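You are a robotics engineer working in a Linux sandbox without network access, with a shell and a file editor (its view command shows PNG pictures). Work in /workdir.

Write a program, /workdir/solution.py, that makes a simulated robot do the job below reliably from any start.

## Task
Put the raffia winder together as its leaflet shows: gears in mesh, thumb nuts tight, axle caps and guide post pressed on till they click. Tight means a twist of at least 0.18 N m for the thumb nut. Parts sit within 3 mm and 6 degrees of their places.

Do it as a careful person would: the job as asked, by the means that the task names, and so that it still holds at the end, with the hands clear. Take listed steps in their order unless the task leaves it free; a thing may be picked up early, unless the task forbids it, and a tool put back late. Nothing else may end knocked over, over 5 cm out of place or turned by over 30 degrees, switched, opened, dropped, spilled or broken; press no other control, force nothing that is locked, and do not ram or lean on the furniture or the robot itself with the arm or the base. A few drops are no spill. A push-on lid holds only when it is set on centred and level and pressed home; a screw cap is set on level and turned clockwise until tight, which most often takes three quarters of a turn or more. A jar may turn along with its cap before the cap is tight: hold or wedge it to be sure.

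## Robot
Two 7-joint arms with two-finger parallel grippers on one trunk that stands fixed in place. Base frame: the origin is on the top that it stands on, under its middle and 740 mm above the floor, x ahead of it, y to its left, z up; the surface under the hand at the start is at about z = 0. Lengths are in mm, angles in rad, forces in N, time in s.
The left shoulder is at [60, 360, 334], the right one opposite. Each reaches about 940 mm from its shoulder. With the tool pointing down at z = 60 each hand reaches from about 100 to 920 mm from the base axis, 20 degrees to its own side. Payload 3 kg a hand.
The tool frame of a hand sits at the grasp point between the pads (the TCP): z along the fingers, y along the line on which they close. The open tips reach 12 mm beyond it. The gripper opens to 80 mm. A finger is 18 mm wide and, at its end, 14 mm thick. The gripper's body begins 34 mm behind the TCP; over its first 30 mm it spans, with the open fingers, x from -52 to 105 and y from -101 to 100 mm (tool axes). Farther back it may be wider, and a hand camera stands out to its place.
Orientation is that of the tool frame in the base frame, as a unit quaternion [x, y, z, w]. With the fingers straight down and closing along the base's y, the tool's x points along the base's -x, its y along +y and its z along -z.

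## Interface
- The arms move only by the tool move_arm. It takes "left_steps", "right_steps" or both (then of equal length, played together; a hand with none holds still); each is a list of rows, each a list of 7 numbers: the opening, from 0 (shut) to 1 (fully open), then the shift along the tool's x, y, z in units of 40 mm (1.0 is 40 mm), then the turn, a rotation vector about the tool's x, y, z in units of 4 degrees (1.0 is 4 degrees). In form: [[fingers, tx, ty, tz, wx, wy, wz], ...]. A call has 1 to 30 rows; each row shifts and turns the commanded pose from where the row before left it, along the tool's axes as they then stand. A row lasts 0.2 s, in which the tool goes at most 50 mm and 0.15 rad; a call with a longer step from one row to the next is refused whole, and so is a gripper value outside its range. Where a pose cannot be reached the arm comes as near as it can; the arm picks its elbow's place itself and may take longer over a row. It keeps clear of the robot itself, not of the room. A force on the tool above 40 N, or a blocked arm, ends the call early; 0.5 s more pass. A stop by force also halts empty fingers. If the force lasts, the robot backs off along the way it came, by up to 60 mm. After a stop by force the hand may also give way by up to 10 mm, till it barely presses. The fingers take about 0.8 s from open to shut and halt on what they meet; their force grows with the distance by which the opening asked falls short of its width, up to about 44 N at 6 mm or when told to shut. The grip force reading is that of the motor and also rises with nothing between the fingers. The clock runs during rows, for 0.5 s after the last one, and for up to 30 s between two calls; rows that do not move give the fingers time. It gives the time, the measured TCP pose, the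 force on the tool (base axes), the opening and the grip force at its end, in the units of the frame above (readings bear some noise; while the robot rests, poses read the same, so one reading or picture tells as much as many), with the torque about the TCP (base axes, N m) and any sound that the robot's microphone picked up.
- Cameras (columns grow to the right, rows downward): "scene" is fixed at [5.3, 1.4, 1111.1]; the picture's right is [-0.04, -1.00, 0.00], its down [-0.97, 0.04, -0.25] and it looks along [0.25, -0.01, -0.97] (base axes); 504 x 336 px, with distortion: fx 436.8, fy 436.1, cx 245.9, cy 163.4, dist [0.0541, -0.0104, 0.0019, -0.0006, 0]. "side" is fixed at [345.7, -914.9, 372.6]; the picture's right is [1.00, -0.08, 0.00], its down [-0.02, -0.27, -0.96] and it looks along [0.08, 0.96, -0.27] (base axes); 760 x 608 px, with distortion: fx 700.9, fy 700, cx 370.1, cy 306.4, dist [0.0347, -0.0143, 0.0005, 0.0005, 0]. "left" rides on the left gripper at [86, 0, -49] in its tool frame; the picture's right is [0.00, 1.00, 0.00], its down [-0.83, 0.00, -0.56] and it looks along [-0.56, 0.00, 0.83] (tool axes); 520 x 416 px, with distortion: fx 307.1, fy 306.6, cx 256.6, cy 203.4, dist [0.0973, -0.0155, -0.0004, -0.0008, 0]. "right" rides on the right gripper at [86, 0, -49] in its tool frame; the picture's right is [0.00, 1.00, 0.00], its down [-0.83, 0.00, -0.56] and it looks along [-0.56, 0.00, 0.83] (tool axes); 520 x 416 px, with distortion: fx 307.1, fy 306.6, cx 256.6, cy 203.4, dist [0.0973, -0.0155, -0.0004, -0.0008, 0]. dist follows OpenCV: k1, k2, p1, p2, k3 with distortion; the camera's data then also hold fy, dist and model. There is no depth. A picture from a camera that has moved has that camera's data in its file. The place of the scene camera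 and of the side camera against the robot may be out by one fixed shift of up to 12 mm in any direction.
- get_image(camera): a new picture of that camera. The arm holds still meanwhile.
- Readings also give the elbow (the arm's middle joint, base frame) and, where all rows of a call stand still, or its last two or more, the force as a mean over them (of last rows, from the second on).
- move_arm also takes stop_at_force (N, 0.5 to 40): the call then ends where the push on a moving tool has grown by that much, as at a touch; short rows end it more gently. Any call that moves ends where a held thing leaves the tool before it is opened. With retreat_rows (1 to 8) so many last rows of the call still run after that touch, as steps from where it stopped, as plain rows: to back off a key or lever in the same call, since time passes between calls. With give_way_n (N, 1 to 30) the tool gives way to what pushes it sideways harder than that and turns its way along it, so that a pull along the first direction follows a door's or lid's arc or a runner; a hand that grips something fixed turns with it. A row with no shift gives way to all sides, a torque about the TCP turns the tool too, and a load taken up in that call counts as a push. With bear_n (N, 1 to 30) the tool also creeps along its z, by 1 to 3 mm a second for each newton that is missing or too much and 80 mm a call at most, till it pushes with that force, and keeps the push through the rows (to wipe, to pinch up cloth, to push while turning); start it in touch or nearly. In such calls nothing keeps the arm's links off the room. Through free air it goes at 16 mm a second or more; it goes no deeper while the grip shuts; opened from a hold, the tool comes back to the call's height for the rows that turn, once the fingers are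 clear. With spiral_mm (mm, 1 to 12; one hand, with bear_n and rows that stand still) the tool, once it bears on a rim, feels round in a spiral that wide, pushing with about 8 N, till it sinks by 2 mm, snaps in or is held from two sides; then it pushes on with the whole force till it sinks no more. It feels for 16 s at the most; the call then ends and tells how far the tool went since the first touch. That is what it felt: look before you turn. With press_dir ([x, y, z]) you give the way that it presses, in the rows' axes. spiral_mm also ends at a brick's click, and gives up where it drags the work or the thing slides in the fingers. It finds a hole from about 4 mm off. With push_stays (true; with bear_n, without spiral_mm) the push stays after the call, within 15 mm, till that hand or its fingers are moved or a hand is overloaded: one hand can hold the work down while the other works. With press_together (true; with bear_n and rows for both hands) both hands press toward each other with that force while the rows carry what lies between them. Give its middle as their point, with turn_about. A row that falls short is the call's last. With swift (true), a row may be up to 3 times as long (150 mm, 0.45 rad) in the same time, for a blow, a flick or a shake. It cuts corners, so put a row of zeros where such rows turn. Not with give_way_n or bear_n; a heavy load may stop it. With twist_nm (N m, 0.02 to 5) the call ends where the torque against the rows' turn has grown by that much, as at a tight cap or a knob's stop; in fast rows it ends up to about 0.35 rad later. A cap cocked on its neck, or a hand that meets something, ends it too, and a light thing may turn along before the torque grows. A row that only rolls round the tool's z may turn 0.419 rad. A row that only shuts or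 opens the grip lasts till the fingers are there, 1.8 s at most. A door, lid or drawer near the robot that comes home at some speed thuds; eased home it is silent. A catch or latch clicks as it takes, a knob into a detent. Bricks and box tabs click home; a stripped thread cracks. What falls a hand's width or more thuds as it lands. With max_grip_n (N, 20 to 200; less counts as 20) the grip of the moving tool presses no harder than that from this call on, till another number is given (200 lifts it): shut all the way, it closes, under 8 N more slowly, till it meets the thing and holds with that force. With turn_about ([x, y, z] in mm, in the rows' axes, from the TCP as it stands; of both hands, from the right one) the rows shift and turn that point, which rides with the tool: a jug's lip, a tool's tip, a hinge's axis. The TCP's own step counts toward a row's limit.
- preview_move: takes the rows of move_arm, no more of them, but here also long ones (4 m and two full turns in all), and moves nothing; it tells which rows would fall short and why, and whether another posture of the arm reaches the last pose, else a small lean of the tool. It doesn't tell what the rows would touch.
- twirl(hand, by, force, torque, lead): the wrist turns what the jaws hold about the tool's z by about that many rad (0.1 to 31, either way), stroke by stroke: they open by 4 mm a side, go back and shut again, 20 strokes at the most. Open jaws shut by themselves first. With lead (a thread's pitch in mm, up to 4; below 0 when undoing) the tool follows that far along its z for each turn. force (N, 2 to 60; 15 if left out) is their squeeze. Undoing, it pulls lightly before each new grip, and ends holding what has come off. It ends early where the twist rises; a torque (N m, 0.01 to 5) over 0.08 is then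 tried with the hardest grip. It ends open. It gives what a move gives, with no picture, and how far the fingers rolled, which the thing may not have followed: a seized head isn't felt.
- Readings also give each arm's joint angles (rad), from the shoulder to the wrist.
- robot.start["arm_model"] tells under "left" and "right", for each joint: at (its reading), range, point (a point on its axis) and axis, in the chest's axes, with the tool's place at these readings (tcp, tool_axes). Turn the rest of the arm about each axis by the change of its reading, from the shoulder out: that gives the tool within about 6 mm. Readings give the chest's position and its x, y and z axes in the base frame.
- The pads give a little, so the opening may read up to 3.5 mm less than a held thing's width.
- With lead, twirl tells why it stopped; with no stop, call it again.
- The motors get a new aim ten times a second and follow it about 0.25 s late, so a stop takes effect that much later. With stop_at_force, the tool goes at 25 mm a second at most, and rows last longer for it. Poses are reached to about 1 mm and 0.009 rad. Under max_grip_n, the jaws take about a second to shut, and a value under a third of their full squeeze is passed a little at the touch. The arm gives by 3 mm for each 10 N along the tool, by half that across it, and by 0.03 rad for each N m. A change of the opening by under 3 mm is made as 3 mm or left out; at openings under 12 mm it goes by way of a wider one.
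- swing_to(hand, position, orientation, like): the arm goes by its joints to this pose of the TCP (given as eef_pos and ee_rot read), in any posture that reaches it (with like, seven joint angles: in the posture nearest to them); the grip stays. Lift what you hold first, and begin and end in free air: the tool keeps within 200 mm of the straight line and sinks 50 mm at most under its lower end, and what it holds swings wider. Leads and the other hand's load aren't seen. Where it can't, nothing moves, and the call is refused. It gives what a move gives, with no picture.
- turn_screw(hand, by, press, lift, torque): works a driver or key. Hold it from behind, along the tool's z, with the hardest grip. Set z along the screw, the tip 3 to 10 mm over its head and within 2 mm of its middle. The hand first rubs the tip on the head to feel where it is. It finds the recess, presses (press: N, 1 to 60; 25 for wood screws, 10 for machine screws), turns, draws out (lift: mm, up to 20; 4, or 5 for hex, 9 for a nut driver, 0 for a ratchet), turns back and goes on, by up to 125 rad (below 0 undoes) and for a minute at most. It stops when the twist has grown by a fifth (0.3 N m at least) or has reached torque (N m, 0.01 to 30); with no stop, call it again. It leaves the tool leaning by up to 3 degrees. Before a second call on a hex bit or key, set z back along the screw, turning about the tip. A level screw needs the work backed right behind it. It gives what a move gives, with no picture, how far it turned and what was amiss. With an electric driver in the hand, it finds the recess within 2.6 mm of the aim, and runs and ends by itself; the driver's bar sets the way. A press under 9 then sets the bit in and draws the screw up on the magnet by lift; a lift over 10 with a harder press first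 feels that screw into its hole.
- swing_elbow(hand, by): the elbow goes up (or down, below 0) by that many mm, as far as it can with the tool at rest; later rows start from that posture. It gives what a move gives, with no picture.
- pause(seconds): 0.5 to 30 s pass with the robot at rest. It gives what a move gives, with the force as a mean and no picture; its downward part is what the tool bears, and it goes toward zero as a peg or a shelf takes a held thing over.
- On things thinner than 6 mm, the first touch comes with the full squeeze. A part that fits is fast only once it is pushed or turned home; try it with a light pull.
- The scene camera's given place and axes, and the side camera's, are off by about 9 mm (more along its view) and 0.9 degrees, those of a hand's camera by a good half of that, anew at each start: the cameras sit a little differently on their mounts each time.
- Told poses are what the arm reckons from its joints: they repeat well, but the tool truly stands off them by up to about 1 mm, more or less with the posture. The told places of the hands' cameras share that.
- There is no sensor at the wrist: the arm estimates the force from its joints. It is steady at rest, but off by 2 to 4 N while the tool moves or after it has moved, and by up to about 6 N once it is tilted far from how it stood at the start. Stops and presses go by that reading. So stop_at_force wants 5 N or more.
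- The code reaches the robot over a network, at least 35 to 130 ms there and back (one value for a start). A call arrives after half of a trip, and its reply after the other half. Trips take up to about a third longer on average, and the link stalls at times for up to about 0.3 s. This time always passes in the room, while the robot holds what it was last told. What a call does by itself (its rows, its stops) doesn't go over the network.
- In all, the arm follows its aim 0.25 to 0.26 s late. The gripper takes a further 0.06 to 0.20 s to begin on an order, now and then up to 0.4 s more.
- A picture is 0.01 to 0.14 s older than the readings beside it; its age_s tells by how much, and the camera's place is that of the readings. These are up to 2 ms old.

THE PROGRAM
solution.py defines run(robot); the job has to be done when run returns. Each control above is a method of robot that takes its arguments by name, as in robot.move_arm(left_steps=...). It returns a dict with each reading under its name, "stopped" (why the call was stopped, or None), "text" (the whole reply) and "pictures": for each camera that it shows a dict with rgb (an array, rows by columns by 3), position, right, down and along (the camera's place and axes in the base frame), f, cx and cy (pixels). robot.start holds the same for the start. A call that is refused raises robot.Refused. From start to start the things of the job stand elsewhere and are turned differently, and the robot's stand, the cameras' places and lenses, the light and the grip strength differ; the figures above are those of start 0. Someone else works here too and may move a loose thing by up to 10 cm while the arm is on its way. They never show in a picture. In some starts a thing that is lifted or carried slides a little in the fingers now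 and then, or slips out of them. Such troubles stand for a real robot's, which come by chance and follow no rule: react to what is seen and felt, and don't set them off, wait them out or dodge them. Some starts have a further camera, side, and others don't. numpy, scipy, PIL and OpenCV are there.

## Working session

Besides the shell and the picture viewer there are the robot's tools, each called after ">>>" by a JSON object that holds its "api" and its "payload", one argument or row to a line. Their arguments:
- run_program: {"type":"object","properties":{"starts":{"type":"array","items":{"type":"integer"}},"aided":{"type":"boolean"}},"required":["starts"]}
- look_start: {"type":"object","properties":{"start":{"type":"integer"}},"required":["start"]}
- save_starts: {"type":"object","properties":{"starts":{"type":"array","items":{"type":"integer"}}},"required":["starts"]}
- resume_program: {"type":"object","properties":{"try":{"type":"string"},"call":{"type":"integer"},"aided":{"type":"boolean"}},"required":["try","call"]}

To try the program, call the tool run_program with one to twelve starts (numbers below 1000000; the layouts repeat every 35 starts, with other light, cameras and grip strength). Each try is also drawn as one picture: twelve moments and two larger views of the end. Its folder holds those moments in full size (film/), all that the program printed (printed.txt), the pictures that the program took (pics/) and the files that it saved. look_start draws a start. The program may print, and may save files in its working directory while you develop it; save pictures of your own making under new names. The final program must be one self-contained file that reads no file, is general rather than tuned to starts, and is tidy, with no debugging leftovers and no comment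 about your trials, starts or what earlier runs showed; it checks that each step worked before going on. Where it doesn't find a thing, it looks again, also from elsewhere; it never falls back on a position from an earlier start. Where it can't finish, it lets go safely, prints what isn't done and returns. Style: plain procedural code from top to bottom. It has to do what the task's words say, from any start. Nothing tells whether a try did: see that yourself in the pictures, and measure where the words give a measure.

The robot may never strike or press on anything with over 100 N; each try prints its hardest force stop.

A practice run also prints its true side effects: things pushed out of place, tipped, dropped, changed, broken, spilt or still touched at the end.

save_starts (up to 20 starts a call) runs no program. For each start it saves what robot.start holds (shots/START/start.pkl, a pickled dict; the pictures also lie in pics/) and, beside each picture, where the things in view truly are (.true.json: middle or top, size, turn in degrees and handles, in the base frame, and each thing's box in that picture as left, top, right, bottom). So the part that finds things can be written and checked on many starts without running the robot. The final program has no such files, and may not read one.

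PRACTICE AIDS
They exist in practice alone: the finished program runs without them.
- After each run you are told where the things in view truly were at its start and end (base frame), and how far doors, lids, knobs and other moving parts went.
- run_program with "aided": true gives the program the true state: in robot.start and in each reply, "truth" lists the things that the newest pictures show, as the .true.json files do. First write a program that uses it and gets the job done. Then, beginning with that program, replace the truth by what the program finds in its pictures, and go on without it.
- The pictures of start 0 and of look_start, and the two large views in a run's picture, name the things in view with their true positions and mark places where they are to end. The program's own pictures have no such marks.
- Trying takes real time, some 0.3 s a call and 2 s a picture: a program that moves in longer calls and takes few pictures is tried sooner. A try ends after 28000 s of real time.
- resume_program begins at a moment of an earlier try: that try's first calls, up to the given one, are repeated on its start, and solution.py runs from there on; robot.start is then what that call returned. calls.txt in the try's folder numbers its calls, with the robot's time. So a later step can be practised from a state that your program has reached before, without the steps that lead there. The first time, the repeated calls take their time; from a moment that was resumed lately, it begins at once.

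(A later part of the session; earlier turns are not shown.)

```bash
cd /workdir && cat src/f_parts.py
```

```text
# ------------------------------------------------------------------------------- handling one part

def feasible(options):
    """The options whose cost, which comes first in each, is finite, the cheapest first."""
    return sorted((option for option in options if option[0] < np.inf), key=lambda option: option[0])


def standing(part):
    return lean_of(part['kind'], part['pose']) < 10 or part['kind'] == 'guard'


def holds_of(part, lengthwise=False):
    """The widths at which a part can be gripped, and where the fingertips go.

    A fallen one is held across its body or its hub, or else by its two ends.
    """
    kind, pose = part['kind'], part['pose']
    if standing(part):
        return [(SHAPES[kind]['hold'][0], placed(pose, SHAPES[kind]['hold'][1] * UP))]
    bodies = solids(kind)[:1 + (kind in HUBS and abs(pose[1][2, 2]) < 0.4)]
    places = POST_HOLDS if kind == 'post' else [((bottom + top) / 2, radius) for _, _, bottom, top, radius in bodies]
    if lengthwise:
        places = [(height_of(kind) / 2, height_of(kind) / 2 + abs(lean_of(kind, pose) - 90) / 10)]
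    holds, lowest = [], max(bottom_of(kind, pose), 0) + 1.7
    for along, half in places:
        middle = placed(pose, [0, 0, along])
        holds.append((2 * half, middle - UP * min(8, middle[2] - lowest)))
    return holds


def hold_at(part, tool):
    holds = holds_of(part, abs(tool[1][:, 1] @ part['pose'][1][:, 2]) > 0.7)
    return min(holds, key=lambda hold: np.linalg.norm((hold[1] - placed(tool, 8 * UP))[:2]))


def load_of(part, tool):
    """A part as the fingers hold it from this pose: its grip, how far they shift it, and how wide they open."""
    position, axes = compose(inverse(tool), part['pose'])
    width, tips = hold_at(part, tool)
    shift = local(tool, tips)[1]
    return dict(kind=part['kind'], grip=(position - [0, shift, 0], axes), width=width, shift=abs(shift),
                opening=min(width + 12 + 2 * abs(shift), 80), standing=standing(part))


def guard_grips(pose):
    """Tool poses across the guard, with costs. Near the leaflet they are off its middle and rolled away."""
    pose = shifted(pose, UP * max(0, -pose[0][2]))
    lifting = mesh((5, 2.5, 0, -1), (0, 4), (0, 4, 8), range(-42, 43, 7), (90, -90))
    sliding = mesh([-0.5], (4, 8), [14], (-100, -42, -28, 28, 42, 100), (90, -90))
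    for depth, roll, off, along, yaw in np.vstack([lifting, sliding]):
        sunk = depth + (22 + off / 2) * np.sin(np.radians(roll))
        tool = compose(pose, ([-off, along, TIPS - sunk], turn(y=-roll) @ tool_axes(yaw)))
        if lowest_corner(tool, hand_boxes(min(56 + 2 * off, 80))) > 0.5:
            firmness = abs(along) / 50 if off > ONLY_SLID else (along / 40) ** 2 + (5 - depth) ** 2 / 6
            yield tool, firmness + roll / 4 + off / 8


def grips_of(part, tilts):
    """Tool poses from which a part can be gripped, with costs. A fallen one needs scope for tilting the tool."""
    kind, pose = part['kind'], part['pose']
    if kind == 'guard':
        yield from guard_grips(pose)
        return
    axis, stances = pose[1][:, 2], [(tilt, 0) for tilt in tilts] + [(0, -4), (0, 4), (tilts[-1], 4)]
    yaws = range(0, 360, 15) if abs(axis[2]) > 0.98 else heading_of(axis) + np.array([0, 180])
    holds = list(itertools.product(holds_of(part), yaws))
    if abs(axis[2]) < 0.4 and kind not in ('post', 'wheel'):
        holds += itertools.product(holds_of(part, lengthwise=True), yaws + 90)
    for ((_, tips), yaw), (tilt, off) in itertools.product(holds, stances):
        axes, middle = tool_axes(yaw, tilt), np.array([off - 5 * np.sin(np.radians(tilt)), 0, 8])
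        lowest = min(axes[2] @ ([x, 0, TIPS] - middle) for x in (-9, 9))
        left = min(lean_of(kind, (tips, tool_axes(0, end) @ axes.T @ pose[1])) for end in (-28, 55))
        cost = (tilt / 22) ** 2 if standing(part) else (left - max(lean_of(kind, pose) - 85, 0)) / 5
        yield (tips - lowest * UP - axes @ middle, axes), cost + abs(off) / 4


def backed_off(tool, distance=60):
    return shifted(tool, distance * unit(UP - tool[1][:, 2]))


def tool_at(seat, grip, lowest=0):
    """The tool's pose for a part on its seat, or above that if the tool may go no lower."""
    tool = compose(seat, inverse(grip))
    return shifted(tool, UP * max(0, lowest - tool[0][2]))


def hover(seat, grip, job):
    """The tool's pose for a part that hangs above its seat, clear of the pin."""
    return compose(shifted(seat, UP * (job['tip'] + 14 - seat[0][2])), inverse(grip))


def seat_options(hand, load, job, cloud, known):
    """The job's seats that a load reaches, with their costs, the cheapest first."""
    options, opening = [], min(load['width'] + 8, 80)
    for seat in job['seats']:
        tool = tool_at(seat, load['grip'], job['lowest'])
        key = hand, *np.round(tool[0]), *np.round(tool[1].flat, 2)
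        if key not in known:
            above = hover(seat, load['grip'], job)
            target, eye = local(state['kit'][hand], placed(above, [[0, 0, 0], CAMERA_PLACE]))
            known[key] = pose_cost(hand, tool, opening, cloud) + strain(hand, above) / 4
            known[key] += 2 * behind_shape('base', target[None], eye, 8)[0]
            known[key] += sum(pose_cost(hand, (tool[0], turn(z=swing) @ tool[1]), opening + 4, cloud) / 4
                              for swing in job.get('swing', ()))
        options.append((known[key], seat))
    return feasible(options)


def tried(means, pose):
    """Whether a hand's grip, or a push, has been tried before from about this pose."""
    return any(means == other and np.linalg.norm(pose[0] - before[0]) < 12
               and np.linalg.norm(turn_vector(before[1].T @ pose[1])) < 7 for other, before in state['no good'])


def grip_options(part, tilts, without=()):
    """The hands and tool poses that can take a part, with their costs, the cheapest first."""
    cloud, options = cloud_of(all_things(*without)), []
    for (tool, cost), hand in itertools.product(grips_of(part, tilts), HANDS):
        if not tried(hand, tool) and strain(hand, backed_off(tool)) < np.inf:
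            options.append((cost + pose_cost(hand, tool, load_of(part, tool)['opening'], cloud), hand, tool))
    return feasible(options)


def grip_cost(part, without=()):
    return min([np.inf] + [option[0] for option in grip_options(part, ALL_TILTS, without)])


def direct_plan(part, job, without=()):
    """The cost, hand and tool pose of the best grip that takes a part straight to its seat."""
    cloud, known, best = cloud_of(all_things(part, *without)), {}, (np.inf, None, None)
    tilts = job['tilts'] if standing(part) else ALL_TILTS
    for cost, hand, tool in grip_options(part, tilts, without) if standing(part) or part['kind'] == 'post' else ():
        cost += 0.4 * state['parked'][hand]
        if cost < best[0]:
            seats = seat_options(hand, load_of(part, tool), job, cloud, known)
            if seats and cost + seats[0][0] < best[0]:
                best = cost + seats[0][0], hand, tool
    return best


def look_closely(part, view, tool):
    """Measures a part anew from nearby; gives the tool pose that follows it, or None if it lies otherwise."""
    kind, before, tips = part['kind'], part['pose'], hold_at(part, tool)[1]
    take_in(view)
    if kind not in LOOSE:
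        others, free = all_things(part), kind in state['fallen'] and abs(bottom_of(kind, before)) > 0.3
        pose, _ = search_pose([view], kind, before, mesh(range(-4, 5), range(-4, 5), [0]), range(-2, 3), others)
        part['pose'], match = fit_pose([view], kind, pose, np.array([2, 2, 0.2 + free, free, free, 1]), others)
        if match < 0.2:
            forget(part)
            note_fall(kind, before[0])
    agreement = before[1][:, 2] @ part['pose'][1][:, 2]
    if all(other is not part for other in state['loose']) or (
            abs(agreement) if kind in EITHER_WAY_UP else agreement) < np.cos(np.radians(6 if standing(part) else 10)):
        return None
    if kind == 'guard':
        return compose(part['pose'], compose(inverse(before), tool))
    return shifted(tool, hold_at(part, tool)[1] - tips)


def note_miss(part, hand, tool):
    state['no good'].append((hand, tool))
    part['misses'] = part.get('misses', 0) + 1
    if part['misses'] >= 3:
        dismiss(part)


def pick_up(part, hand, planned):
    """Looks at a part from nearby, grips it and lifts it; tells whether it is in the hand.

    A part that the fingers have to shift far is only slid to where the next grip can be a firm one.
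    """
    load = load_of(part, planned)
    park(other_hand(hand), planned[0])
    if not travel(hand, backed_off(planned), load['opening']):
        state['no good'].append((hand, planned))
        return False
    tool = look_closely(part, look(hand), planned)
    if not tool or np.linalg.norm(tool[0] - planned[0]) > 3 and pose_cost(
            hand, tool, load['opening'], cloud_of(all_things())) == np.inf:
        return False
    touched = move(hand, [backed_off(tool, 40), tool], step=5, rest=1, stop_at_force=10)['stopped']
    if np.linalg.norm(tool_pose(hand)[0] - tool[0]) < (2.5 if touched else 5):
        set_opening(hand, 0, max_grip_n=20 if part['kind'] in SOFT or load['shift'] > ONLY_SLID else 200)
    if not -5 < grip_width(hand) - load['width'] < 2:
        note_miss(part, hand, tool)
    elif load['shift'] > ONLY_SLID:
        part['pose'] = shifted(part['pose'], (compose(tool, load['grip'])[0] - part['pose'][0]) * [1, 1, 0])
    else:
        forget(part)
        state['load'][hand] = load_of(part, tool_pose(hand))
    if not state['load'][hand]:
        set_opening(hand, min(load['opening'], load['width'] + 12))
        move(hand, [backed_off(tool)], step=20)
        return False
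    points, where = cloud_of(all_things())[0], (part['kind'], part['pose'])
    above = points[beside(*where, points) < 3, 2].max(initial=0) - bottom_of(*where)
    move(hand, [shifted(tool, UP * (above + 15)) if above > 30 else backed_off(tool)], step=20)
    return True


def check_grip(hand, view):
    """Looks how the held part sits, and whether it has slid or swung in the fingers; gives its outline's match."""
    load, tool = state['load'][hand], view['tool']
    kind, frame = load['kind'], turn(z=to_polar(hand, tool)[[0, 3]].sum())
    yaws = np.arange(-12, 12.1, 1.5) if 'teeth' in SHAPES[kind] else [0]
    along, spin = 3 if kind == 'guard' else 0.8, 3 * ('period' in SHAPES[kind])
    shifts = mesh(np.linspace(-along, along, 9), [0], [0]) @ frame.T
    pose, _ = search_pose([view], kind, compose(tool, load['grip']), shifts, yaws)
    kept = fit_pose([view], kind, pose, np.array([along, 0.1, 0.3, 0, 0.1, spin]), frame=frame)
    swings = [compose((np.array([0, 0, 6]), turn(y=swing)), shifted(compose(inverse(tool), pose), [0, 0, -6]))
              for swing in np.arange(-10, 10.1, 2)]
    shifts = mesh(range(-3, 4), [0], np.arange(-9, 1.1, 0.5)) @ frame.T
    slid = max((search_pose([view], kind, compose(tool, grip), shifts) for grip in swings), key=lambda found: found[1])
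    slid = fit_pose([view], kind, slid[0], np.array([1, 0.1, 1, 0.5, 2, spin]), frame=frame)
    pose, match = slid if load['standing'] and slid[1] > kept[1] + 0.12 else kept
    if match > 0.25:
        load['grip'] = compose(inverse(tool), pose)
    return match


def let_go(hand):
    """Opens the fingers; gives the part as it is left."""
    load = state['load'][hand]
    part = dict(kind=load['kind'], pose=compose(tool_pose(hand), load['grip']), score=1, eye=tool_pose(hand)[0])
    state['load'][hand] = None
    set_opening(hand, min(load['width'] + 8, 80))
    return part


def rise(hand, clear_of):
    """Lifts the fingers well above the given height."""
    tool = tool_pose(hand)
    move(hand, [shifted(tool, UP * max(45, clear_of + 30 - tool[0][2]))], step=20, rest=1)


def spot_job(load, spot, cloud):
    """The job of leaving a part on a place of the table, turned any way that leaves room round it.

    A fallen part is tilted toward upright with the tool, as far as the hand clears the table with a small drop.
    The post, which cannot stand, is laid flat.
    """
    kind, options = load['kind'], []
    for axes in [tool_axes(0, tilt) @ load['grip'][1] for tilt in END_TILTS]:
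        seat = resting(kind, spot, axes)
        drop = max(0, 3.5 - lowest_corner(tool_at(seat, load['grip']), hand_boxes(0)))
        lean = abs(lean_of(kind, seat) - 90 * (kind == 'post'))
        options.append((round(lean) + 60 * (lean > STEADY[kind]) + drop ** 2 / 8, axes, drop))
    _, axes, drop = (0, np.eye(3), 0) if load['standing'] else min(options, key=lambda option: option[0])
    seats = [shifted(resting(kind, spot, turn(z=yaw) @ axes), drop * UP) for yaw in range(0, 360, 15)]
    return dict(seats=[seat for seat in seats if beside(kind, seat, cloud[0]).min() > 20], spot=spot, lowest=0,
                tip=16 + seats[0][0][2])


def best_spots(part, hand, load, toward, cost_after):
    """The cost of leaving a part on the free place that best suits what is to come, and the best few such jobs."""
    cloud = cloud_of(all_things(part))
    spots = mesh(range(120, 561, 20), range(-500, 501, 20), [0])
    room = cdist(spots[:, :2], cloud[0][:, :2]).min(1) + 1
    cramped = (70 / room) ** 2 * (1 if load['standing'] else 4)
    detour = cdist(spots, [part['pose'][0], toward]).sum(1) / 250
    options = []
    for i in np.argsort(detour + cramped):
        if len(options) < 12 and room[i] > 40 and on_free_table(spots[i], 110) and all(
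                np.linalg.norm(spots[i] - job['spot']) > 55 for _, job in options):
            job = spot_job(load, spots[i], cloud)
            for cost, seat in seat_options(hand, load, job, cloud, {})[:1]:
                left = dict(part, pose=at_rest(part['kind'], seat))
                if standing(left) or part['kind'] == 'post':
                    cost += cost_after(left)
                else:
                    cost += 10 + min(30, grip_cost(left, [part]))
                options.append((cost + detour[i] / 2 + cramped[i] / 2 * (not load['standing']), job))
    options.sort(key=lambda option: option[0])
    return options[0][0] if options else np.inf, [job for _, job in options[:4]]


def set_down(hand, jobs):
    """Leaves the held part on the first free place that it gets to, or else right below; tells which it was."""
    load, cloud = state['load'][hand], cloud_of(all_things())
    options = ((seat, job) for job in jobs for _, seat in seat_options(hand, load, job, cloud, {})[:2])
    seat = next((seat for seat, job in options if travel(hand, hover(seat, load['grip'], job))), None)
    if seat and load['standing']:
        check_grip(hand, look(hand))
    tool = tool_pose(hand)
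    lowest = tool_at(seat, load['grip'])[0][2] - 2 if seat else TIPS
    move(hand, [shifted(tool, UP * (lowest - tool[0][2]))], step=4, stop_at_force=7)
    part = let_go(hand)
    if seat and load['standing'] and lean_of(load['kind'], part['pose']) < 15:
        state['loose'].append(dict(part, pose=upright(part['pose'][0] * [1, 1, 0], yaw_of(part['pose'][1]))))
    else:
        note_fall(load['kind'], tool[0])
    rise(hand, part['pose'][0][2] + height_of(load['kind']))
    return bool(seat)


def aside_plan(part, toward, cost_after):
    """The cost, hand, tool pose and jobs of the best way to stand a part elsewhere on the table."""
    options, best = grip_options(part, ALL_TILTS), (np.inf, None, None, None)
    for hand in HANDS:
        for cost, _, tool in [option for option in options if option[1] == hand][:1 if standing(part) else 3]:
            if cost + 3 < best[0]:
                spot_cost, jobs = best_spots(part, hand, load_of(part, tool), toward, cost_after)
                best = min(best, (cost + spot_cost, hand, tool, jobs), key=lambda plan: plan[0])
    return best


def clear_away(part, place):
    """The plan that takes a part well away from a place, and clearly farther than it is."""
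    def nearness(left):
        before, after = (beside(part['kind'], thing['pose'], place) for thing in (part, left))
        return (90 / (after + 1)) ** 4 if after > before + 25 else np.inf

    return aside_plan(part, part['pose'][0], nearness)


def next_move(kind, job):
    """The part to pick up next for a job, the hand, its pose, and the jobs of setting it down on the way, if any.

    A part that lies on the work comes first. One that no grip takes straight to its seat goes by way of the
    table, and one that is hemmed in is freed. If none is to be seen, it may lie under the guard.
    The guard is rather pushed along its rests than taken from them by a poor plan.
    """
    parts = [part for part in loose(kind) if bottom_of(kind, part['pose']) > 8] or loose(kind)
    on_rests = any(np.linalg.norm(local(state['kit']['right'], part['pose'][0]) - GUARD_REST) < 6 for part in parts)
    plans = [(*direct_plan(part, job), None, part) for part in parts]
    plans.append((POOR_PLAN if kind == 'guard' and on_rests else np.inf, None, None, None, None))
    for part in parts:
        if min(plan[0] for plan in plans) > GOOD_PLAN:
            plan = aside_plan(part, job['seats'][0][0], lambda left: direct_plan(left, job, [part])[0])
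            plans.append((*plan, part))
    for part, other in itertools.product(parts, state['loose']):
        if min(plan[0] for plan in plans) > 2 * GOOD_PLAN and other is not part and other['kind'] != 'post' and \
                beside(other['kind'], other['pose'], part['pose'][0]) < 110:
            freed = grip_cost(part, [other])
            grips = [freed] * bool(freed < grip_cost(part) - 2)
            grips += [1.5 * GOOD_PLAN] * bool(beside(kind, part['pose'], other['pose'][0]) < 35)
            if grips:
                cost, *plan = clear_away(other, part['pose'][0])
                plans.append((cost + min(grips) + (3 if standing(part) else 12), *plan, other))
    for guard in [guard for guard in loose('guard') if guard['pose'][0][2] > 8 and not parts]:
        state['last seen'][kind] = guard['pose'][0] * [1, 1, 0]
        plans.append((*clear_away(guard, guard['pose'][0]), guard))
    _, hand, tool, aside, part = min(plans, key=lambda plan: plan[0])
    return part if hand else None, hand, tool, aside


def blocked(part, points, shift):
    """Whether firm things are in the way of these points of a part."""
    firm = cloud_of(state['fixed'] + state['fitted'])[0]
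    firm = firm[np.abs(firm[:, 2] - bottom_of(part['kind'], part['pose']) - 14) < 12]
    room = [cdist((points + share * shift)[:, :2], firm[:, :2]).min() for share in np.linspace(0, 1, 40)]
    needed = room_of(part) if part['kind'] in LOOSE else holds_of(part)[0][0] / 2
    return min(room) < min(needed - 4, room[0] - 2)


def push_lines(part):
    """The points and directions for pushing a part straight on: lengthwise for a long one, else any way."""
    kind, pose, kit = part['kind'], part['pose'], state['kit']['right']
    middle, half = middle_of(kind, pose), half_length(kind, pose)
    if kind in LOOSE:
        rim, low = placed(pose, surface(kind)) - middle, np.append(middle[:2], bottom_of(kind, pose) + 5)
        ways = [kit[1] @ turn(z=yaw)[0] for yaw in (90, 270, 180, 135, 225, 45, 315, 0)]
        return [(low + way * (rim @ way).min(), way) for way in ways]
    own = unit(half * [1, 1, 0])
    ways = [own] + [way for way in (kit[1][:, 1], -kit[1][:, 1]) if way @ own > 0.96]
    return [(middle - sign * half, sign * way) for sign in (1, -1) for way in ways]


def pushes_of(part):
    """Where to push a part, which way and how far: off the leaflet, on to where it can be gripped, or round."""
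    kind, pose, kit = part['kind'], part['pose'], state['kit']['right']
    middle, half, width = middle_of(kind, pose), half_length(kind, pose), holds_of(part)[0][0]
    own, (outward, along_base, _) = unit(half * [1, 1, 0]), kit[1].T
    too_far = local(kit, middle)[0] - GUARD_CLEAR
    for along in (0, 20, -20, 35, -35) if kind == 'guard' and abs(own @ along_base) > 0.96 and too_far > 6 else ():
        yield middle + along * own + outward * width / 2 - UP * min(4, middle[2] - 2.5), -outward, too_far
    for distance, (point, way) in itertools.product(range(30, 271, 30), push_lines(part)):
        shift = (distance - 20) * way
        if not blocked(part, middle + np.outer([-1, 0, 1], half), shift) and grip_options(
                dict(part, pose=shifted(pose, shift)), ALL_TILTS, state['loose']):
            for aside in (0, 6, -6):
                yield point + aside * np.cross(UP, way), way, distance
    for distance, along, sign in itertools.product((30, 17), (0.9, -0.9, 0.5, -0.5), (1, -1)):
        way, point = sign * np.cross(UP, own), middle + along * half
        if np.hypot(*half[:2]) > 10 and not blocked(part, point[None], (distance - 11) * way):
            yield point - way * width / 2, way, distance
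    for point, way in push_lines(part) if kind in LOOSE and not standing(part) else ():
        if not blocked(part, middle[None], 15 * way):
            yield point, way, 25


def shove(part):
    """Pushes a part out of a narrow place with the shut fingers; tells whether they got at it."""
    cloud, whole = cloud_of(all_things(part)), cloud_of(all_things())
    stances = mesh(range(0, 360, 90), (0, -7, -14, -22, 25, 45), (12, 4))
    for point, way, distance in pushes_of(part) if part['kind'] != 'post' or not standing(part) else ():
        heading, options = heading_of(way), []
        if tried('push', upright(point, heading)):
            continue
        for hand, (yaw, tilt, gap) in itertools.product(HANDS, stances):
            axes = tool_axes(heading + yaw, tilt)
            tips = mesh((-9, 9), (-15, 15), [TIPS]) @ axes.T
            start = point - way * (gap + (tips @ way).max()) - UP * (1.2 + tips[:, 2].min()), axes
            poses = [shifted(start, along * way) for along in np.linspace(0, gap + distance, 12)]
            if pose_cost(hand, start, 0, whole) < np.inf:
                options.append((sum(pose_cost(hand, tool, 0, cloud) for tool in poses) + abs(tilt) - gap, hand, poses))
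        for _, hand, poses in feasible(options)[:2]:
            park(other_hand(hand), point)
            if travel(hand, backed_off(poses[0]), 0):
                if not move(hand, poses[:1], step=5, rest=1, stop_at_force=10)['stopped']:
                    move(hand, poses[-1:], step=5, stop_at_force=12)
                state['no good'].append(('push', upright(point, heading)))
                forget(part)
                note_fall(part['kind'], part['pose'][0] + tool_pose(hand)[0] - poses[0][0])
                move(hand, [backed_off(tool_pose(hand))], step=20)
                return True
    return False


def fetch(kind, job):
    """Gets a part into a hand, in a grip that suits its seat; gives the hand.

    A part that no grip takes, or a fallen one that grips keep missing, is pushed so that it lies otherwise.
    """
    searched, pushes, misses = False, 0, 0
    for _ in range(30):
        while state['to find']:
            searched = state['to find'] == {kind}
            search_for([state['to find'].pop()])
        if not searched and not any(part['score'] > SURE for part in loose(kind)):
            search_for([kind])
        part, hand, tool, aside = next_move(kind, job)
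        searched = bool(part) and part['kind'] != kind
        if not part and not loose(kind) and kind not in state['elusive']:
            state['elusive'].add(kind)
            note_fall(kind, state['last seen'].get(kind, job['seats'][0][0]))
        elif not part:
            pushes += 1
            if not any((standing(part) or pushes > 4) and dismiss(part) or pushes < 9 and shove(part) or dismiss(part)
                       for part in loose(kind)):
                raise Trouble(f'the {kind} cannot be gripped' if loose(kind) else f'no {kind} is to be seen')
        elif misses > 3 and not standing(part) and shove(part):
            misses = 0
        elif not pick_up(part, hand, tool):
            misses += 1
        elif not aside:
            return hand
        else:
            if not set_down(hand, aside):
                state['no good'].append((hand, tool))
            searched, misses = False, 0
    raise Trouble(f'the {kind} does not stay in the fingers')
```

```bash
cd /workdir && cat src/g_steps.py; cat mk.py
```

```text
# ------------------------------------------------------------------------------ fitting the parts

def job_for(place, height, yaws=range(0, 360, 15), along=None, **more):
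    """Where a part is to sit: on the pin at this place of the base, its underside at this height."""
    top = PINS[place][1] if place in PINS else 18
    seats = [compose(state['kit']['right'], upright([0, along or place, height], yaw)) for yaw in yaws]
    return dict(seats=seats, tip=top, entry=top, lowest=top - PALM_ROOM, slack=3, tilts=(0, 12, 25)) | more


def seat_for(hand, seat):
    """A seat as the given hand finds it."""
    return compose(state['kit'][hand], compose(inverse(state['kit']['right']), seat))


def has_sagged(hand):
    """Whether the held part has slid so far that the fingers are on a thinner piece of it."""
    return grip_width(hand) < state['load'][hand]['width'] - 6


def bring_over(hand, job):
    """Takes the held part to just above its pin and measures part and base there; gives the seat, or None."""
    load = state['load'][hand]
    for _, seat in seat_options(hand, load, job, cloud_of(all_things()), {})[:5]:
        seat = seat_for(hand, seat)
        if not has_sagged(hand) and travel(hand, hover(seat, load['grip'], job)):
            view = look(hand)
            check_grip(hand, view)
            held = dict(kind=load['kind'], pose=compose(view['tool'], load['grip']))
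            kit, _ = fit_pose([view], 'base', state['kit'][hand], np.array([0.5, 0.5, 0.2, 0, 0, 0.1]),
                              state['fitted'] + state['loose'] + [held])
            return compose(kit, compose(inverse(state['kit'][hand]), seat))
    return None


def underside(hand):
    return placed(tool_pose(hand), state['load'][hand]['grip'][0])[2]


def lower(hand, seat, job):
    """Feels the held part down its pin, circling on the tip and turning on teeth or a square.

    Tells whether to let go: the part is down, or it is on the pin and can be neither steered nor lifted off.
    """
    grip, twists, spirals = state['load'][hand]['grip'], list(job.get('twists', ())), [2.5, 4]
    above = compose(shifted(seat, UP * (job['entry'] + 4 - seat[0][2])), inverse(grip))
    move(hand, [hover(seat, grip, job)], step=12)
    if not move(hand, [above], step=5, rest=1, stop_at_force=14)['stopped']:
        settle(hand, above)
    depth = tool_at(seat, grip, job['lowest'] + 1.5)[0][2]
    while tool_pose(hand)[0][2] > depth + job['slack']:
        tool = tool_pose(hand)
        move(hand, [shifted(tool, UP * (depth - 1.5 - tool[0][2]))], step=3, stop_at_force=14)
        part = compose(tool_pose(hand), grip)
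        threaded = part[0][2] < job['entry'] - 4
        if tool_pose(hand)[0][2] < depth + job['slack'] or threaded and has_sagged(hand):
            break
        if threaded and twists:
            lifted = [shifted(part, 3 * UP), (part[0] + 3 * UP, turn(z=twists.pop(0)) @ seat[1])]
            move(hand, [compose(pose, inverse(grip)) for pose in lifted], step=12, rest=1)
        elif spirals:
            move(hand, [], rest=2, bear_n=9, spiral_mm=spirals.pop(0), press_dir=(-UP @ tool[1]).tolist())
        else:
            clear = shifted(tool_pose(hand), UP * (job['tip'] + 25 - underside(hand)))
            return bool(move(hand, [clear], step=5, stop_at_force=25)['stopped'])
    return True


def rolls(opening, *angles):
    """Rows that only roll the tool; positive angles are clockwise from above."""
    return [[opening / 80, 0, 0, 0, 0, 0, angle / 4] for angle in angles]


def screw(hand, seat):
    """Spins a thumb nut down with a light grip, then turns it with a firm one; tells whether it has got tight.

    It is tight when the twist ends two strokes running.
    """
    end = seat[0] + UP * (TIPS - 2), turn(z=-48) @ tool_pose(hand)[1]
    spin = 3 * (rolls(34, 0, -24, -24, -24, -24) + rolls(22.5, 0, 24, 24, 24, 24))
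    regrip = rolls(34, 0, -24, -24, 0, 0, 6, 6, 0) + rolls(0, 0, 0, 0)
    state['opening'][hand], jams = 34, 0

    def play(rows, **options):
        stopped = str(call('move_arm', **{hand + '_steps': rows}, **options)['stopped'] or '')
        empty = grip_width(hand) < 15
        if stopped or options:
            set_opening(hand, 34)
            move(hand, [end])
        return 'empty' if empty else 'tight' if 'torque' in stopped else 'jammed' if stopped else 'free'

    if move(hand, [end], stop_at_force=20)['stopped']:
        return False
    for spins in (8, 1, 1, 1, 1, 1, 1, 2, 2):
        results = [play(spin) for _ in range(spins)]
        for _ in range(2):
            results += [play(regrip), play(rolls(0, *[3] * 8), twist_nm=TIGHT)]
        jams += results.count('jammed')
        if results.count('tight') == 2 or 'empty' in results or jams > 2:
            break
    return results.count('tight') == 2


def press(hand):
    """Presses the held cap or post on, the second time harder, until it clicks."""
    for force in (22, 34):
        if not state['clicked']:
            move(hand, [shifted(tool_pose(hand), -20 * UP)], step=2, stop_at_force=force)
            move(hand, [], rest=2)


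def push_home(hand, top):
    """Presses on the top of a cap or the post with the shut fingertips until it clicks."""
    cloud, now = cloud_of(all_things()), tool_pose(hand)[1]
    above = min(((top + UP * (TIPS + 20), tool_axes(yaw)) for yaw in range(0, 360, 15)), key=lambda pose: (
        pose_cost(hand, shifted(pose, -24 * UP), 0, cloud) + np.linalg.norm(turn_vector(now.T @ pose[1])) / 90))
    state['loose'].append(dict(kind='cap', pose=upright(top - height_of('cap') * UP)))
    arrived = travel(hand, above, 0)
    state['loose'].pop()
    for _ in range(2):
        if arrived and not state['clicked']:
            move(hand, [shifted(above, -42 * UP)], step=4, stop_at_force=39)
            move(hand, [above], step=10, rest=1)
    move(hand, [shifted(tool_pose(hand), 25 * UP)], step=20)
    set_opening(hand, 40)


def on_pin(view, kind, seat, rises):
    """The pose, so far above its seat, at which a view best shows a part on its pin, and its outline's match."""
    period = SHAPES[kind].get('period', 0)
    yaws = np.arange(0, period, 45 / SHAPES[kind].get('teeth', 6)) if period and kind in LOOSE else [0]
    pose, _ = search_pose([view], kind, seat, mesh([0], [0], rises), yaws, all_things())
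    return fit_pose([view], kind, pose, np.array([0.4, 0.4, 0.5, 0, 0, 4 * bool(period)]), all_things())


def on_seat(view, kind, seat):
    """The pose of a part that a view shows on its seat rather than higher up its pin, or None."""
    pose, match = on_pin(view, kind, seat, range(-2, 3))
    higher, higher_match = on_pin(view, kind, seat, range(6, 19))
    return pose if match > 0.25 and (match > higher_match - 0.1 or higher[0][2] < seat[0][2] + 4) else None


def stuck_on_pin(view, kind, seat):
    """Whether a view shows a part that has stayed above its seat; if so, it is listed as one to be picked up."""
    pose, _ = on_pin(view, kind, seat, range(5, 30))
    stuck = score_of(view, kind, pose, all_things()) > DOUBTFUL
    if stuck:
        state['loose'].append(dict(kind=kind, pose=pose, score=1, eye=view['camera'][0]))
        state['to find'].discard(kind)
    return stuck


def confirm(hand, kind, seat):
    """Looks whether a part sits on its seat, if need be also from elsewhere, and lists it as fitted if so."""
    views = []
    for side in (None, 0, -80):
        view = look(hand) if side is None else view_of(seat[0], 220, side, (0, -12, 12, 28))
        views += [view] * bool(view)
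        pose = view and on_seat(view, kind, seat)
        if pose:
            state['fitted'].append(dict(kind=kind, pose=pose))
            return True
    if not any(stuck_on_pin(view, kind, seat) for view in views):
        note_fall(kind, seat[0])
    return False


def put_back(hand):
    """Leaves whatever a hand holds on the nearest free place of the table."""
    load = state['load'][hand]
    if load:
        part = dict(kind=load['kind'], pose=compose(tool_pose(hand), load['grip']))
        set_down(hand, best_spots(part, hand, load, part['pose'][0], lambda left: 0)[1])


def deliver(hand, job):
    """Takes the held part down its pin and lets go; gives where it is, or None if it has had to be put back."""
    for _ in range(2):
        seat = bring_over(hand, job)
        if seat and lower(hand, seat, job):
            if state['load'][hand]['kind'] in PRESSED:
                press(hand)
            return upright(seat[0], yaw_of(let_go(hand)['pose'][1]))
    put_back(hand)
    return None


def caught_by_pin(hand, load, job):
    """The seat of a part that has been lost near its pin and has dropped down it, or None."""
    kind, seat, opening = load['kind'], seat_for(hand, job['seats'][0]), min(load['width'] + 8, 80)
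    away = np.linalg.norm((compose(tool_pose(hand), load['grip'])[0] - seat[0])[:2])
    if away < 8:
        set_opening(hand, opening)
        rise(hand, job['tip'])
    elif away > 120 or not any(travel(hand, hover(option, load['grip'], job), opening)
                               for _, option in seat_options(hand, load, job, cloud_of(all_things()), {})[:5]):
        return None
    view = look(hand)
    pose = on_seat(view, kind, seat)
    if pose and score_of(view, kind, pose, all_things()) > DOUBTFUL - 0.1:
        state['to find'].discard(kind)
        return seat
    stuck_on_pin(view, kind, seat)
    return None


def install(kind, job):
    """One attempt to take a part from the table to its seat; tells whether it sits there."""
    hand = fetch(kind, job)
    state['clicked'], load, seat = False, state['load'][hand], None
    with contextlib.suppress(Slip):
        seat = deliver(hand, job)
    if not seat and kind in state['to find']:
        seat = caught_by_pin(hand, load, job)
    if not seat:
        return False
    tight = kind != 'nut' or screw(hand, seat)
    rise(hand, max(job['tip'], seat[0][2] + height_of(kind)))
    seat = shifted(seat, -UP * job.get('sinks', 0))
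    if kind in PRESSED and not state['clicked']:
        push_home(hand, seat[0] + UP * height_of(kind))
    if not confirm(hand, kind, seat):
        return False
    if not tight or kind in PRESSED and not state['clicked']:
        raise Trouble(f'the {kind} does not ' + ('click' if tight else 'get tight'))
    return True


def fit(kind, job):
    """Fits a part, beginning anew if it jams or is lost on the way."""
    for _ in range(8):
        with contextlib.suppress(Slip):
            if install(kind, job):
                return
    raise Trouble(f'the {kind} does not get to its seat')


def yaw_on_base(kind):
    part = next(part for part in state['fitted'] if part['kind'] == kind)
    return yaw_of(state['kit']['right'][1].T @ part['pose'][1])


def meshing_yaws(kind, neighbour):
    """The yaws at which a gear's gaps take the teeth of the gear before it."""
    own, other = (360 / SHAPES[gear]['teeth'] for gear in (kind, neighbour))
    phase = (yaw_on_base(neighbour) + 90) / other
    return 90 + (0.5 - phase + np.arange(SHAPES[kind]['teeth'])) * own


def job_of(kind, place):
    if kind in ('bush', 'spool'):
        return job_for(place, 18)
    if kind == 'small gear':
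        return job_for(place, 28, [90, -90])
    if kind == 'middle gear':
        return job_for(place, 28, meshing_yaws(kind, 'small gear'), twists=(2.5, -2.5, 5, -5, 7.5, -7.5, 10, -10))
    if kind == 'large gear':
        yaws = [yaw for yaw in meshing_yaws(kind, 'middle gear') if abs(wrap(yaw, 90)) <= 9]
        return job_for(place, 28, yaws, twists=(2, -2, 4, -4, 6, -6, 8, -8))
    if kind == 'pillar':
        return job_for(place, 18, entry=52.5)
    if kind == 'guard':
        return job_for(place, 46, [0], along=-53, entry=52.5, lowest=0)
    if kind == 'nut':
        return job_for(place, 58, tilts=(0,), swing=(-48, 48), slack=1.6, sinks=6)
    if kind == 'wheel':
        return job_for(place, 53.7, [-90 + wrap(yaw_on_base('large gear'), 90)], twists=(2, -2, 4, -4, 6, -6))
    if kind == 'reel':
        return job_for(place, 53.5, entry=126, twists=(12, 24, 36, 48, 60, 72, 84))
    if kind == 'core':
        return job_for(place, 59, entry=106)
    if kind == 'flange':
        return job_for(place, 107)
    if kind == 'cap':
        return job_for(place, PINS[place][1] - 8, tilts=(0,), lowest=0, sinks=4.5)
    return job_for(place, 4, tilts=(0,), entry=13, sinks=4)


STEPS = [('bush', TALL_AXLE), ('bush', SHORT_AXLE), ('bush', MEDIUM_AXLE), ('small gear', TALL_AXLE),
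         ('middle gear', SHORT_AXLE), ('large gear', MEDIUM_AXLE), ('pillar', NEAR_STUD), ('pillar', FAR_STUD),
         ('guard', TALL_AXLE), ('nut', FAR_STUD), ('nut', NEAR_STUD), ('wheel', MEDIUM_AXLE), ('reel', TALL_AXLE),
         ('core', TALL_AXLE), ('flange', TALL_AXLE), ('cap', TALL_AXLE), ('cap', MEDIUM_AXLE), ('spool', WOODEN_PIN),
         ('post', POST_HOLE)]


def begin(robot):
    state.clear()
    state.update({'robot': robot, 'reading': robot.start, 'fitted': [], 'last seen': {}, 'no good': [], 'mount': {},
                  'fix': dict.fromkeys(HANDS, np.zeros(6)), 'opening': dict.fromkeys(HANDS, 80), 'clicked': False,
                  'load': dict.fromkeys(HANDS), 'parked': dict.fromkeys(HANDS, False), 'fallen': set(),
                  'to find': set(), 'elusive': set(), 'touches': 0})
    for hand in HANDS:
        state['mount'][hand] = compose(inverse(tool_pose(hand)), make_view(robot.start['pictures'][hand])['told'])


def run(robot):
    begin(robot)
    try:
        survey()
        for kind, place in STEPS:
            fit(kind, job_of(kind, place))
        print('The winder is put together.')
    except (Trouble, robot.Refused) as trouble:
        print(f'Stopped: {trouble}. Not fitted:', ', '.join(kind for kind, _ in STEPS[len(state['fitted']):]))
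    for hand, action in itertools.product(HANDS, (put_back, park)):
        try:
            action(hand)
        except (Trouble, robot.Refused) as trouble:
            print(f'While clearing the {hand} hand: {trouble}.')
# python mk.py [until] [run_dir step] ; extra.py is appended when present and EXTRA=1
import sys,os,base64,pickle
src=''.join(open('src/'+f).read() for f in sorted(os.listdir('src')) if f.endswith('.py'))
if sys.argv[1:2]==['final']: open('solution.py','w').write(src); sys.exit()
until=int(sys.argv[1]) if len(sys.argv)>1 else 99
res=''
if len(sys.argv)>3:
    b=open(f'runs/{sys.argv[2]}/state_{sys.argv[3]}.pkl','rb').read();res=base64.b64encode(b).decode();print('resume at call',pickle.loads(b)['n'])
extra=open('extra.py').read() if os.environ.get('EXTRA') else ''
open('solution.py','w').write(src+extra+open('dev.py').read()+f'\nUNTIL={until}\nRESUME={res!r}\n'+("DEV['verbose']=1\n" if os.environ.get('V') else ''))
```

```bash
cd /workdir && python mk.py final && python -m py_compile solution.py && awk 'length>120' solution.py | wc -l && wc -l solution.py && grep -n "truth\|open(\|pickle\|DEV\|imwrite\|\.save" solution.py; python -m pyflakes solution.py 2>&1 | head; rm -rf bak_064; cp -r src bak_064; cp solution.py bak_064/solution.txt; md5sum solution.py
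```

```text
0
2169 solution.py
python3.13: No module named pyflakes
66980c043d0c739b94455bfb57e6cb20  solution.py
```

```bash
cd /workdir && cat src/b_vision.py
```

```text
# --------------------------------------------------------------------------------------- pictures

def make_view(picture, tool=None, opening=80):
    """A picture with its camera's data, its edges, and the hand that took it."""
    rgb = picture['rgb'].astype(np.float32)
    tones = cv2.GaussianBlur(16 * np.sqrt(rgb + 8), (0, 0), 0.7)
    logs = np.log(cv2.GaussianBlur(rgb, (0, 0), 1.0) + 6)
    tints = np.dstack([logs[..., 0] - logs[..., 1], logs[..., 2] - logs[..., 1], logs.mean(2)])
    tints -= np.median(tints[(np.hypot(tints[..., 0], tints[..., 1]) < 0.35) & (tints[..., 2] > 4)], 0)
    axes = Rotation.from_matrix(np.array([picture['right'], picture['down'], picture['along']]).T).as_matrix()
    told = np.array(picture['position'], float), axes
    lens = picture['f'], picture.get('fy', picture['f']), picture['cx'], picture['cy'], *picture['dist']
    return dict(tones=tones, grain=cv2.GaussianBlur(grain(tones), (0, 0), 1.0), tints=tints, told=told, camera=told,
                lens=lens, tool=tool, opening=opening)


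def grain(tones):
    """The direction of the edges at each pixel, as a doubled angle whose length tells how distinct it is."""
    across, down = (cv2.Sobel(tones, cv2.CV_32F, *order, scale=1 / 8) for order in ((1, 0), (0, 1)))
    a, b, c = (across * across).mean(2), (down * down).mean(2), (across * down).mean(2)
    return np.dstack([a - b, 2 * c]) / (a + b + 4)[..., None]


def corrected(view, fix):
    """The view with its camera shifted and turned on its mount."""
    return dict(view, camera=compose(view['told'], (fix[:3], turn(*fix[3:6]))))


def project(view, points):
    seen = local(view['camera'], points)
    f, fy, cx, cy, k1, k2, p1, p2, k3 = view['lens']
    depth = np.maximum(seen[..., 2], 1e-3)
    x, y = np.clip(seen[..., 0] / depth, -1.3, 1.3), np.clip(seen[..., 1] / depth, -1.3, 1.3)
    r2 = x * x + y * y
    bulge = 1 + r2 * (k1 + r2 * (k2 + r2 * k3))
    return np.stack([f * (x * bulge + 2 * p1 * x * y + p2 * (r2 + 2 * x * x)) + cx,
                     fy * (y * bulge + p1 * (r2 + 2 * y * y) + 2 * p2 * x * y) + cy], -1)


def sample(image, pixels, mode=cv2.INTER_LINEAR):
    """The image's values at a table of pixels."""
    values = cv2.remap(image, pixels.astype(np.float32), None, mode, borderMode=cv2.BORDER_REPLICATE)
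    return values.reshape(*pixels.shape[:2], -1)


def in_frame(view, pixels, margin=3):
    size = np.array(view['tones'].shape[1::-1])
    return ((pixels > margin) & (pixels < size - 1 - margin)).all(-1)


def in_sight(view, points, others=(), margin=1):
    """Which points lie in the picture, hidden neither by the fingers nor by the other things."""
    eye = view['camera'][0]
    shown = in_frame(view, project(view, points))
    if view['tool']:
        for mirror in ([1, 1, 1], [1, -1, 1]):
            pad = [0, view['opening'] / 2, 0]
            seen, origin = (local(view['tool'], p) * mirror - pad for p in (points, eye))
            for x0, x1, y0, y1, front in FINGER_BOXES:
                shown &= ~behind_box(seen, origin, np.array([x0, y0, -40]) - margin, np.array([x1, y1, front]) + margin)
    for other in others:
        seen, origin = local(other['pose'], points), local(other['pose'], eye)
        if other['kind'] == 'leaflet':
            slab = upright([0, 0, 0])[0], turn(y=np.degrees(np.arcsin(LEAFLET_SLOPE[0])))
            shown &= ~behind_box(local(slab, seen), local(slab, origin), [-5, -215, 0], [30, 215, 310])
        else:
            shown &= ~behind_shape(other['kind'], seen, origin, margin)
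    return shown


def edges_in(view, kind, pose, others=(), shading=False):
    """The edges of a thing that the view should show, in its own frame, and their share of all its edges."""
    eye, lying = local(pose, view['camera'][0]), bool(kind in LOOSE and abs(pose[1][2, 2]) < 0.95)
    points, directions = outline(kind, eye, lying)
    if shading and lying and kind != 'spool' and np.hypot(*eye[:2]) > 0.6 * abs(eye[2]):
        points, directions = join([(points, directions), stripes(kind, eye)])
    shown = in_sight(view, placed(pose, points), others)
    return points[shown], directions[shown], shown.mean()


def edge_match(view, points, directions):
    """For rows of points: how well the picture's edges run along the given directions, up to 1."""
    pixels = project(view, points)
    along = unit(project(view, points + 0.2 * directions) - pixels)
    found = sample(view['grain'], pixels)
    match = found[..., 0] * (along[..., 1] ** 2 - along[..., 0] ** 2) - 2 * found[..., 1] * along.prod(-1)
    return (match * in_frame(view, pixels)).mean(-1)


def edge_gaps(view, points, directions, reach):
    """For each point: its pixel, the normal there, how far along it the picture's edge lies, and a weight."""
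    pixels = project(view, points)
    along = unit(project(view, points + 0.2 * directions) - pixels)
    normals = along[:, ::-1] * [1, -1]
    steps = np.arange(-reach - 1, reach + 1.01, 0.5)
    cuts = pixels[:, None] + steps[:, None] * normals[:, None]
    profile = sum(sample(view['tones'], cuts + k * along[:, None], cv2.INTER_CUBIC) for k in (-1, 0, 1)) / 3
    slope = np.sqrt(((profile[:, 2:] - profile[:, :-2]) ** 2).mean(2))
    steps, before, middle, after = steps[2:-2], slope[:, :-2], slope[:, 1:-1], slope[:, 2:]
    peaks = (middle >= after) & (middle > before)
    best = np.argmax(peaks * np.sqrt(middle) * np.exp(-(steps / reach) ** 2), 1)
    a, b, c = (values[np.arange(len(points)), best] for values in (before, middle, after))
    gaps = steps[best] + 0.25 * np.clip((a - c) / np.minimum(a - 2 * b + c, -1e-6), -1, 1)
    return pixels, normals, gaps, 4 * peaks.any(1) * b * b / (b * b + 16) / (1 + (gaps / (0.35 * reach)) ** 2)


def nudged(pose, change, frame=np.eye(3)):
    """The pose shifted and turned in place, along and about the axes of the frame."""
    return pose[0] + frame @ change[:3], turn(*(frame @ change[3:])) @ pose[1]


def search_pose(views, kind, pose, shifts, yaws=(0,), others=()):
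    """The best of the shifted and turned poses, with its match."""
    best = pose, -1
    for yaw in yaws:
        trial = pose[0], pose[1] @ turn(z=yaw)
        total, weight = np.zeros(len(shifts)), 1e-9
        for view in views:
            points, directions, share = edges_in(view, kind, trial, others, shading=True)
            if len(points) >= 8:
                total += share * edge_match(view, placed(trial, points) + shifts[:, None], directions @ trial[1].T)
                weight += share
        if total.max() / weight > best[1]:
            best = shifted(trial, shifts[total.argmax()]), total.max() / weight
    return best


def fit_pose(views, kind, pose, freedom, others=(), frame=np.eye(3), reaches=(3, 2.5, 2, 2)):
    """Draws a thing's outline onto the edges in the views; freedom tells how far it may shift and turn."""
    change, stiffness = np.zeros(6), 1 / np.maximum(freedom, 1e-3) ** 2
    for reach in reaches:
        normal, pull = np.diag(stiffness), -stiffness * change
        trial = nudged(pose, change, frame)
        for view in views:
            points, directions, _ = edges_in(view, kind, trial, others)
            if len(points) < 8:
                continue
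            pixels, normals, gaps, weights = edge_gaps(view, placed(trial, points), directions @ trial[1].T, reach)
            slopes = np.stack([((project(view, placed(nudged(trial, step, frame), points)) - pixels) * normals).sum(1)
                               for step in 0.01 * np.eye(6)], 1) / 0.01
            normal += slopes.T @ (slopes * weights[:, None])
            pull += slopes.T @ (weights * gaps)
        change += np.linalg.solve(normal, pull)
    return search_pose(views, kind, nudged(pose, change, frame), np.zeros((1, 3)), others=others)


def flatten(view, image, xs, ys, z):
    """The image as it lies on a level plane, rows along x and columns along y, and where it is known."""
    pixels = project(view, mesh(xs, ys, [z]).reshape(len(xs), len(ys), 3))
    return sample(image, pixels), in_frame(view, pixels)


# ------------------------------------------------------------- the base, the cameras, the leaflet

def woodiness(view):
    warmth = view['tints'][..., 0] - view['tints'][..., 1]
    return np.clip((warmth - np.percentile(warmth, 25) - 0.3) / 0.3, 0, 1).astype(np.float32)


def find_base(views, middle, reach, yaws, cell=4):
    """The pose and match of the wooden bar of the base's size that stands out best."""
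    steps = np.arange(-reach - 220, reach + 221, cell)
    xs, ys = middle[0] + steps, middle[1] + steps
    flats = [flatten(view, woodiness(view), xs, ys, 12) for view in views]
    wood = sum(flat[..., 0] * known for flat, known in flats) / np.maximum(sum(known for _, known in flats), 1)
    offsets = mesh(*[np.arange(-220, 221, cell)] * 2, [0])
    best = None, -1
    for yaw in yaws:
        beyond = (np.abs(offsets @ turn(z=yaw))[:, :2] - [43, 186]).max(1)
        bar, border = np.clip(0.5 - beyond / cell, 0, 1), np.clip(0.5 - (np.abs(beyond - 12) - 12) / cell, 0, 1)
        pattern = (bar / bar.sum() - border / border.sum()).reshape(int(len(offsets) ** 0.5), -1)
        match = cv2.matchTemplate(wood.astype(np.float32), pattern.astype(np.float32), cv2.TM_CCORR)
        if match.max() > best[1]:
            row, column = np.unravel_index(match.argmax(), match.shape)
            best = upright([xs[row] + 220, ys[column] + 220, 0], yaw), match.max()
    return best


def softened(view, blur):
    return dict(view, grain=cv2.GaussianBlur(view['grain'], (0, 0), blur))


def on_fingers(view, lines):
    """Points and directions along the given lines of both fingers, in the base frame."""
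    points, directions = join([line(*ends, 8) for ends in lines])
    points = points + [0, view['opening'] / 2, 0]
    points, directions = join([(points, directions), (points * [1, -1, 1], directions * [1, -1, 1])])
    return placed(view['tool'], points), directions @ view['tool'][1].T


def camera_shift(views):
    """Roughly how far a hand's camera is shifted on its mount, by the fingers' edges, dark pads and light backs."""
    view = softened(dict(views[0], grain=np.mean([view['grain'] for view in views], 0)), 1.5)
    light = np.mean([view['tints'][..., 2] for view in views], 0)
    points, directions = on_fingers(view, FINGER_EDGES)
    pad, back = (on_fingers(view, [((8.8, y, 8), (8.8, y, 0))])[0] for y in (7, 11.8))
    layers, matches = [mesh(range(-18, 19), range(-18, 19), [depth]) for depth in range(-24, 25)], []
    for shifts in layers:
        shifts = (shifts @ view['told'][1].T)[:, None]
        contrast = sample(light, project(view, back - shifts)) - sample(light, project(view, pad - shifts))
        matches.append(edge_match(view, points - shifts, directions) + np.clip(contrast, -0.5, 0.5).mean((1, 2)))
    return np.vstack(layers)[np.argmax(matches)]


def calibrate(views, kit, shift=None):
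    """How a hand's camera sits on its mount and where that hand finds the kit, with the outline's match.

    Given a guess of the camera's shift, the fingers count only once the base has been fitted.
    """
    spread = np.array([6, 6, 9, 0.6, 0.6, 0.6, 8, 8, 2])
    values = np.append(camera_shift(views) if shift is None else shift, np.zeros(6))
    kit, _ = search_pose([softened(corrected(view, values), 2) for view in views], 'base', kit,
                         mesh(range(-24, 25, 2), range(-24, 25, 2), [0]), np.arange(-4, 4.1, 0.5))

    def kit_at(guess):
        return nudged(kit, np.array([guess[6], guess[7], 0, 0, 0, guess[8]]))

    def equations(view, points_at, directions, reach, shown):
        pixels, normals, gaps, weights = edge_gaps(corrected(view, values), points_at(values), directions, reach)
        slopes = np.stack([((project(corrected(view, guess), points_at(guess)) - pixels) * normals).sum(1)
                           for guess in values + 0.01 * np.eye(9)], 1) / 0.01
        return slopes.T @ (slopes * (weights * shown)[:, None]), slopes.T @ (weights * shown * gaps)

    by_base = [(reach, False) for reach in (14, 14, 11, 11, 8, 8, 6, 4, 3, 2) if shift is not None]
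    for reach, by_fingers in by_base + [(reach, True) for reach in (6, 6, 5, 4, 3, 3, 2, 2)]:
        normal, pull, pose = np.diag(1 / spread ** 2), -values / spread ** 2, kit_at(values)
        for view in views:
            seen = corrected(view, values)
            eye = local(pose, seen['camera'][0])
            guard = outline('guard', eye - GUARD_REST)
            points, directions = join([outline('base', eye), (guard[0] + GUARD_REST, guard[1])])
            own, own_pull = equations(view, lambda guess: placed(kit_at(guess), points), directions @ pose[1].T,
                                      reach, in_sight(seen, placed(pose, points), margin=3))
            points, directions = on_fingers(view, FINGER_EDGES)
            fingers, fingers_pull = equations(view, lambda guess: points, directions, reach,
                                              in_frame(view, project(seen, points)) * by_fingers / len(views))
            # Each view's told pose has a small error of its own, which is eliminated here.
            share = own[:, :6] @ np.linalg.inv(own[:6, :6] + np.diag(1 / np.repeat([0.5, 0.08], 3) ** 2))
            normal += own - share @ own[:6] + fingers
            pull += own_pull - share @ own_pull[:6] + fingers_pull
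        values += np.linalg.solve(normal, pull)
    match = search_pose([corrected(view, values) for view in views], 'base', kit_at(values), np.zeros((1, 3)))[1]
    return values[:6], kit_at(values), match


def find_leaflet(views, kit):
    """The pose of the leaflet behind the base, by its edges and the lines between its pictures."""
    pose = compose(kit, upright([170, 0, 0]))
    blurred = [softened(view, 1.5) for view in views]
    pose, _ = search_pose(blurred, 'leaflet', pose, mesh(range(-36, 40, 3), range(-75, 76, 3), [0]) @ kit[1].T,
                          np.arange(-6, 6.1, 1))
    pose, _ = search_pose(views, 'leaflet', pose, mesh(range(-3, 4), range(-3, 4), [0]), np.arange(-1, 1.1, 0.25))
    return shifted(pose, kit[1][:, 0] * max(0, GUARD_REST[0] + 43 - local(kit, pose[0])[0]))
```

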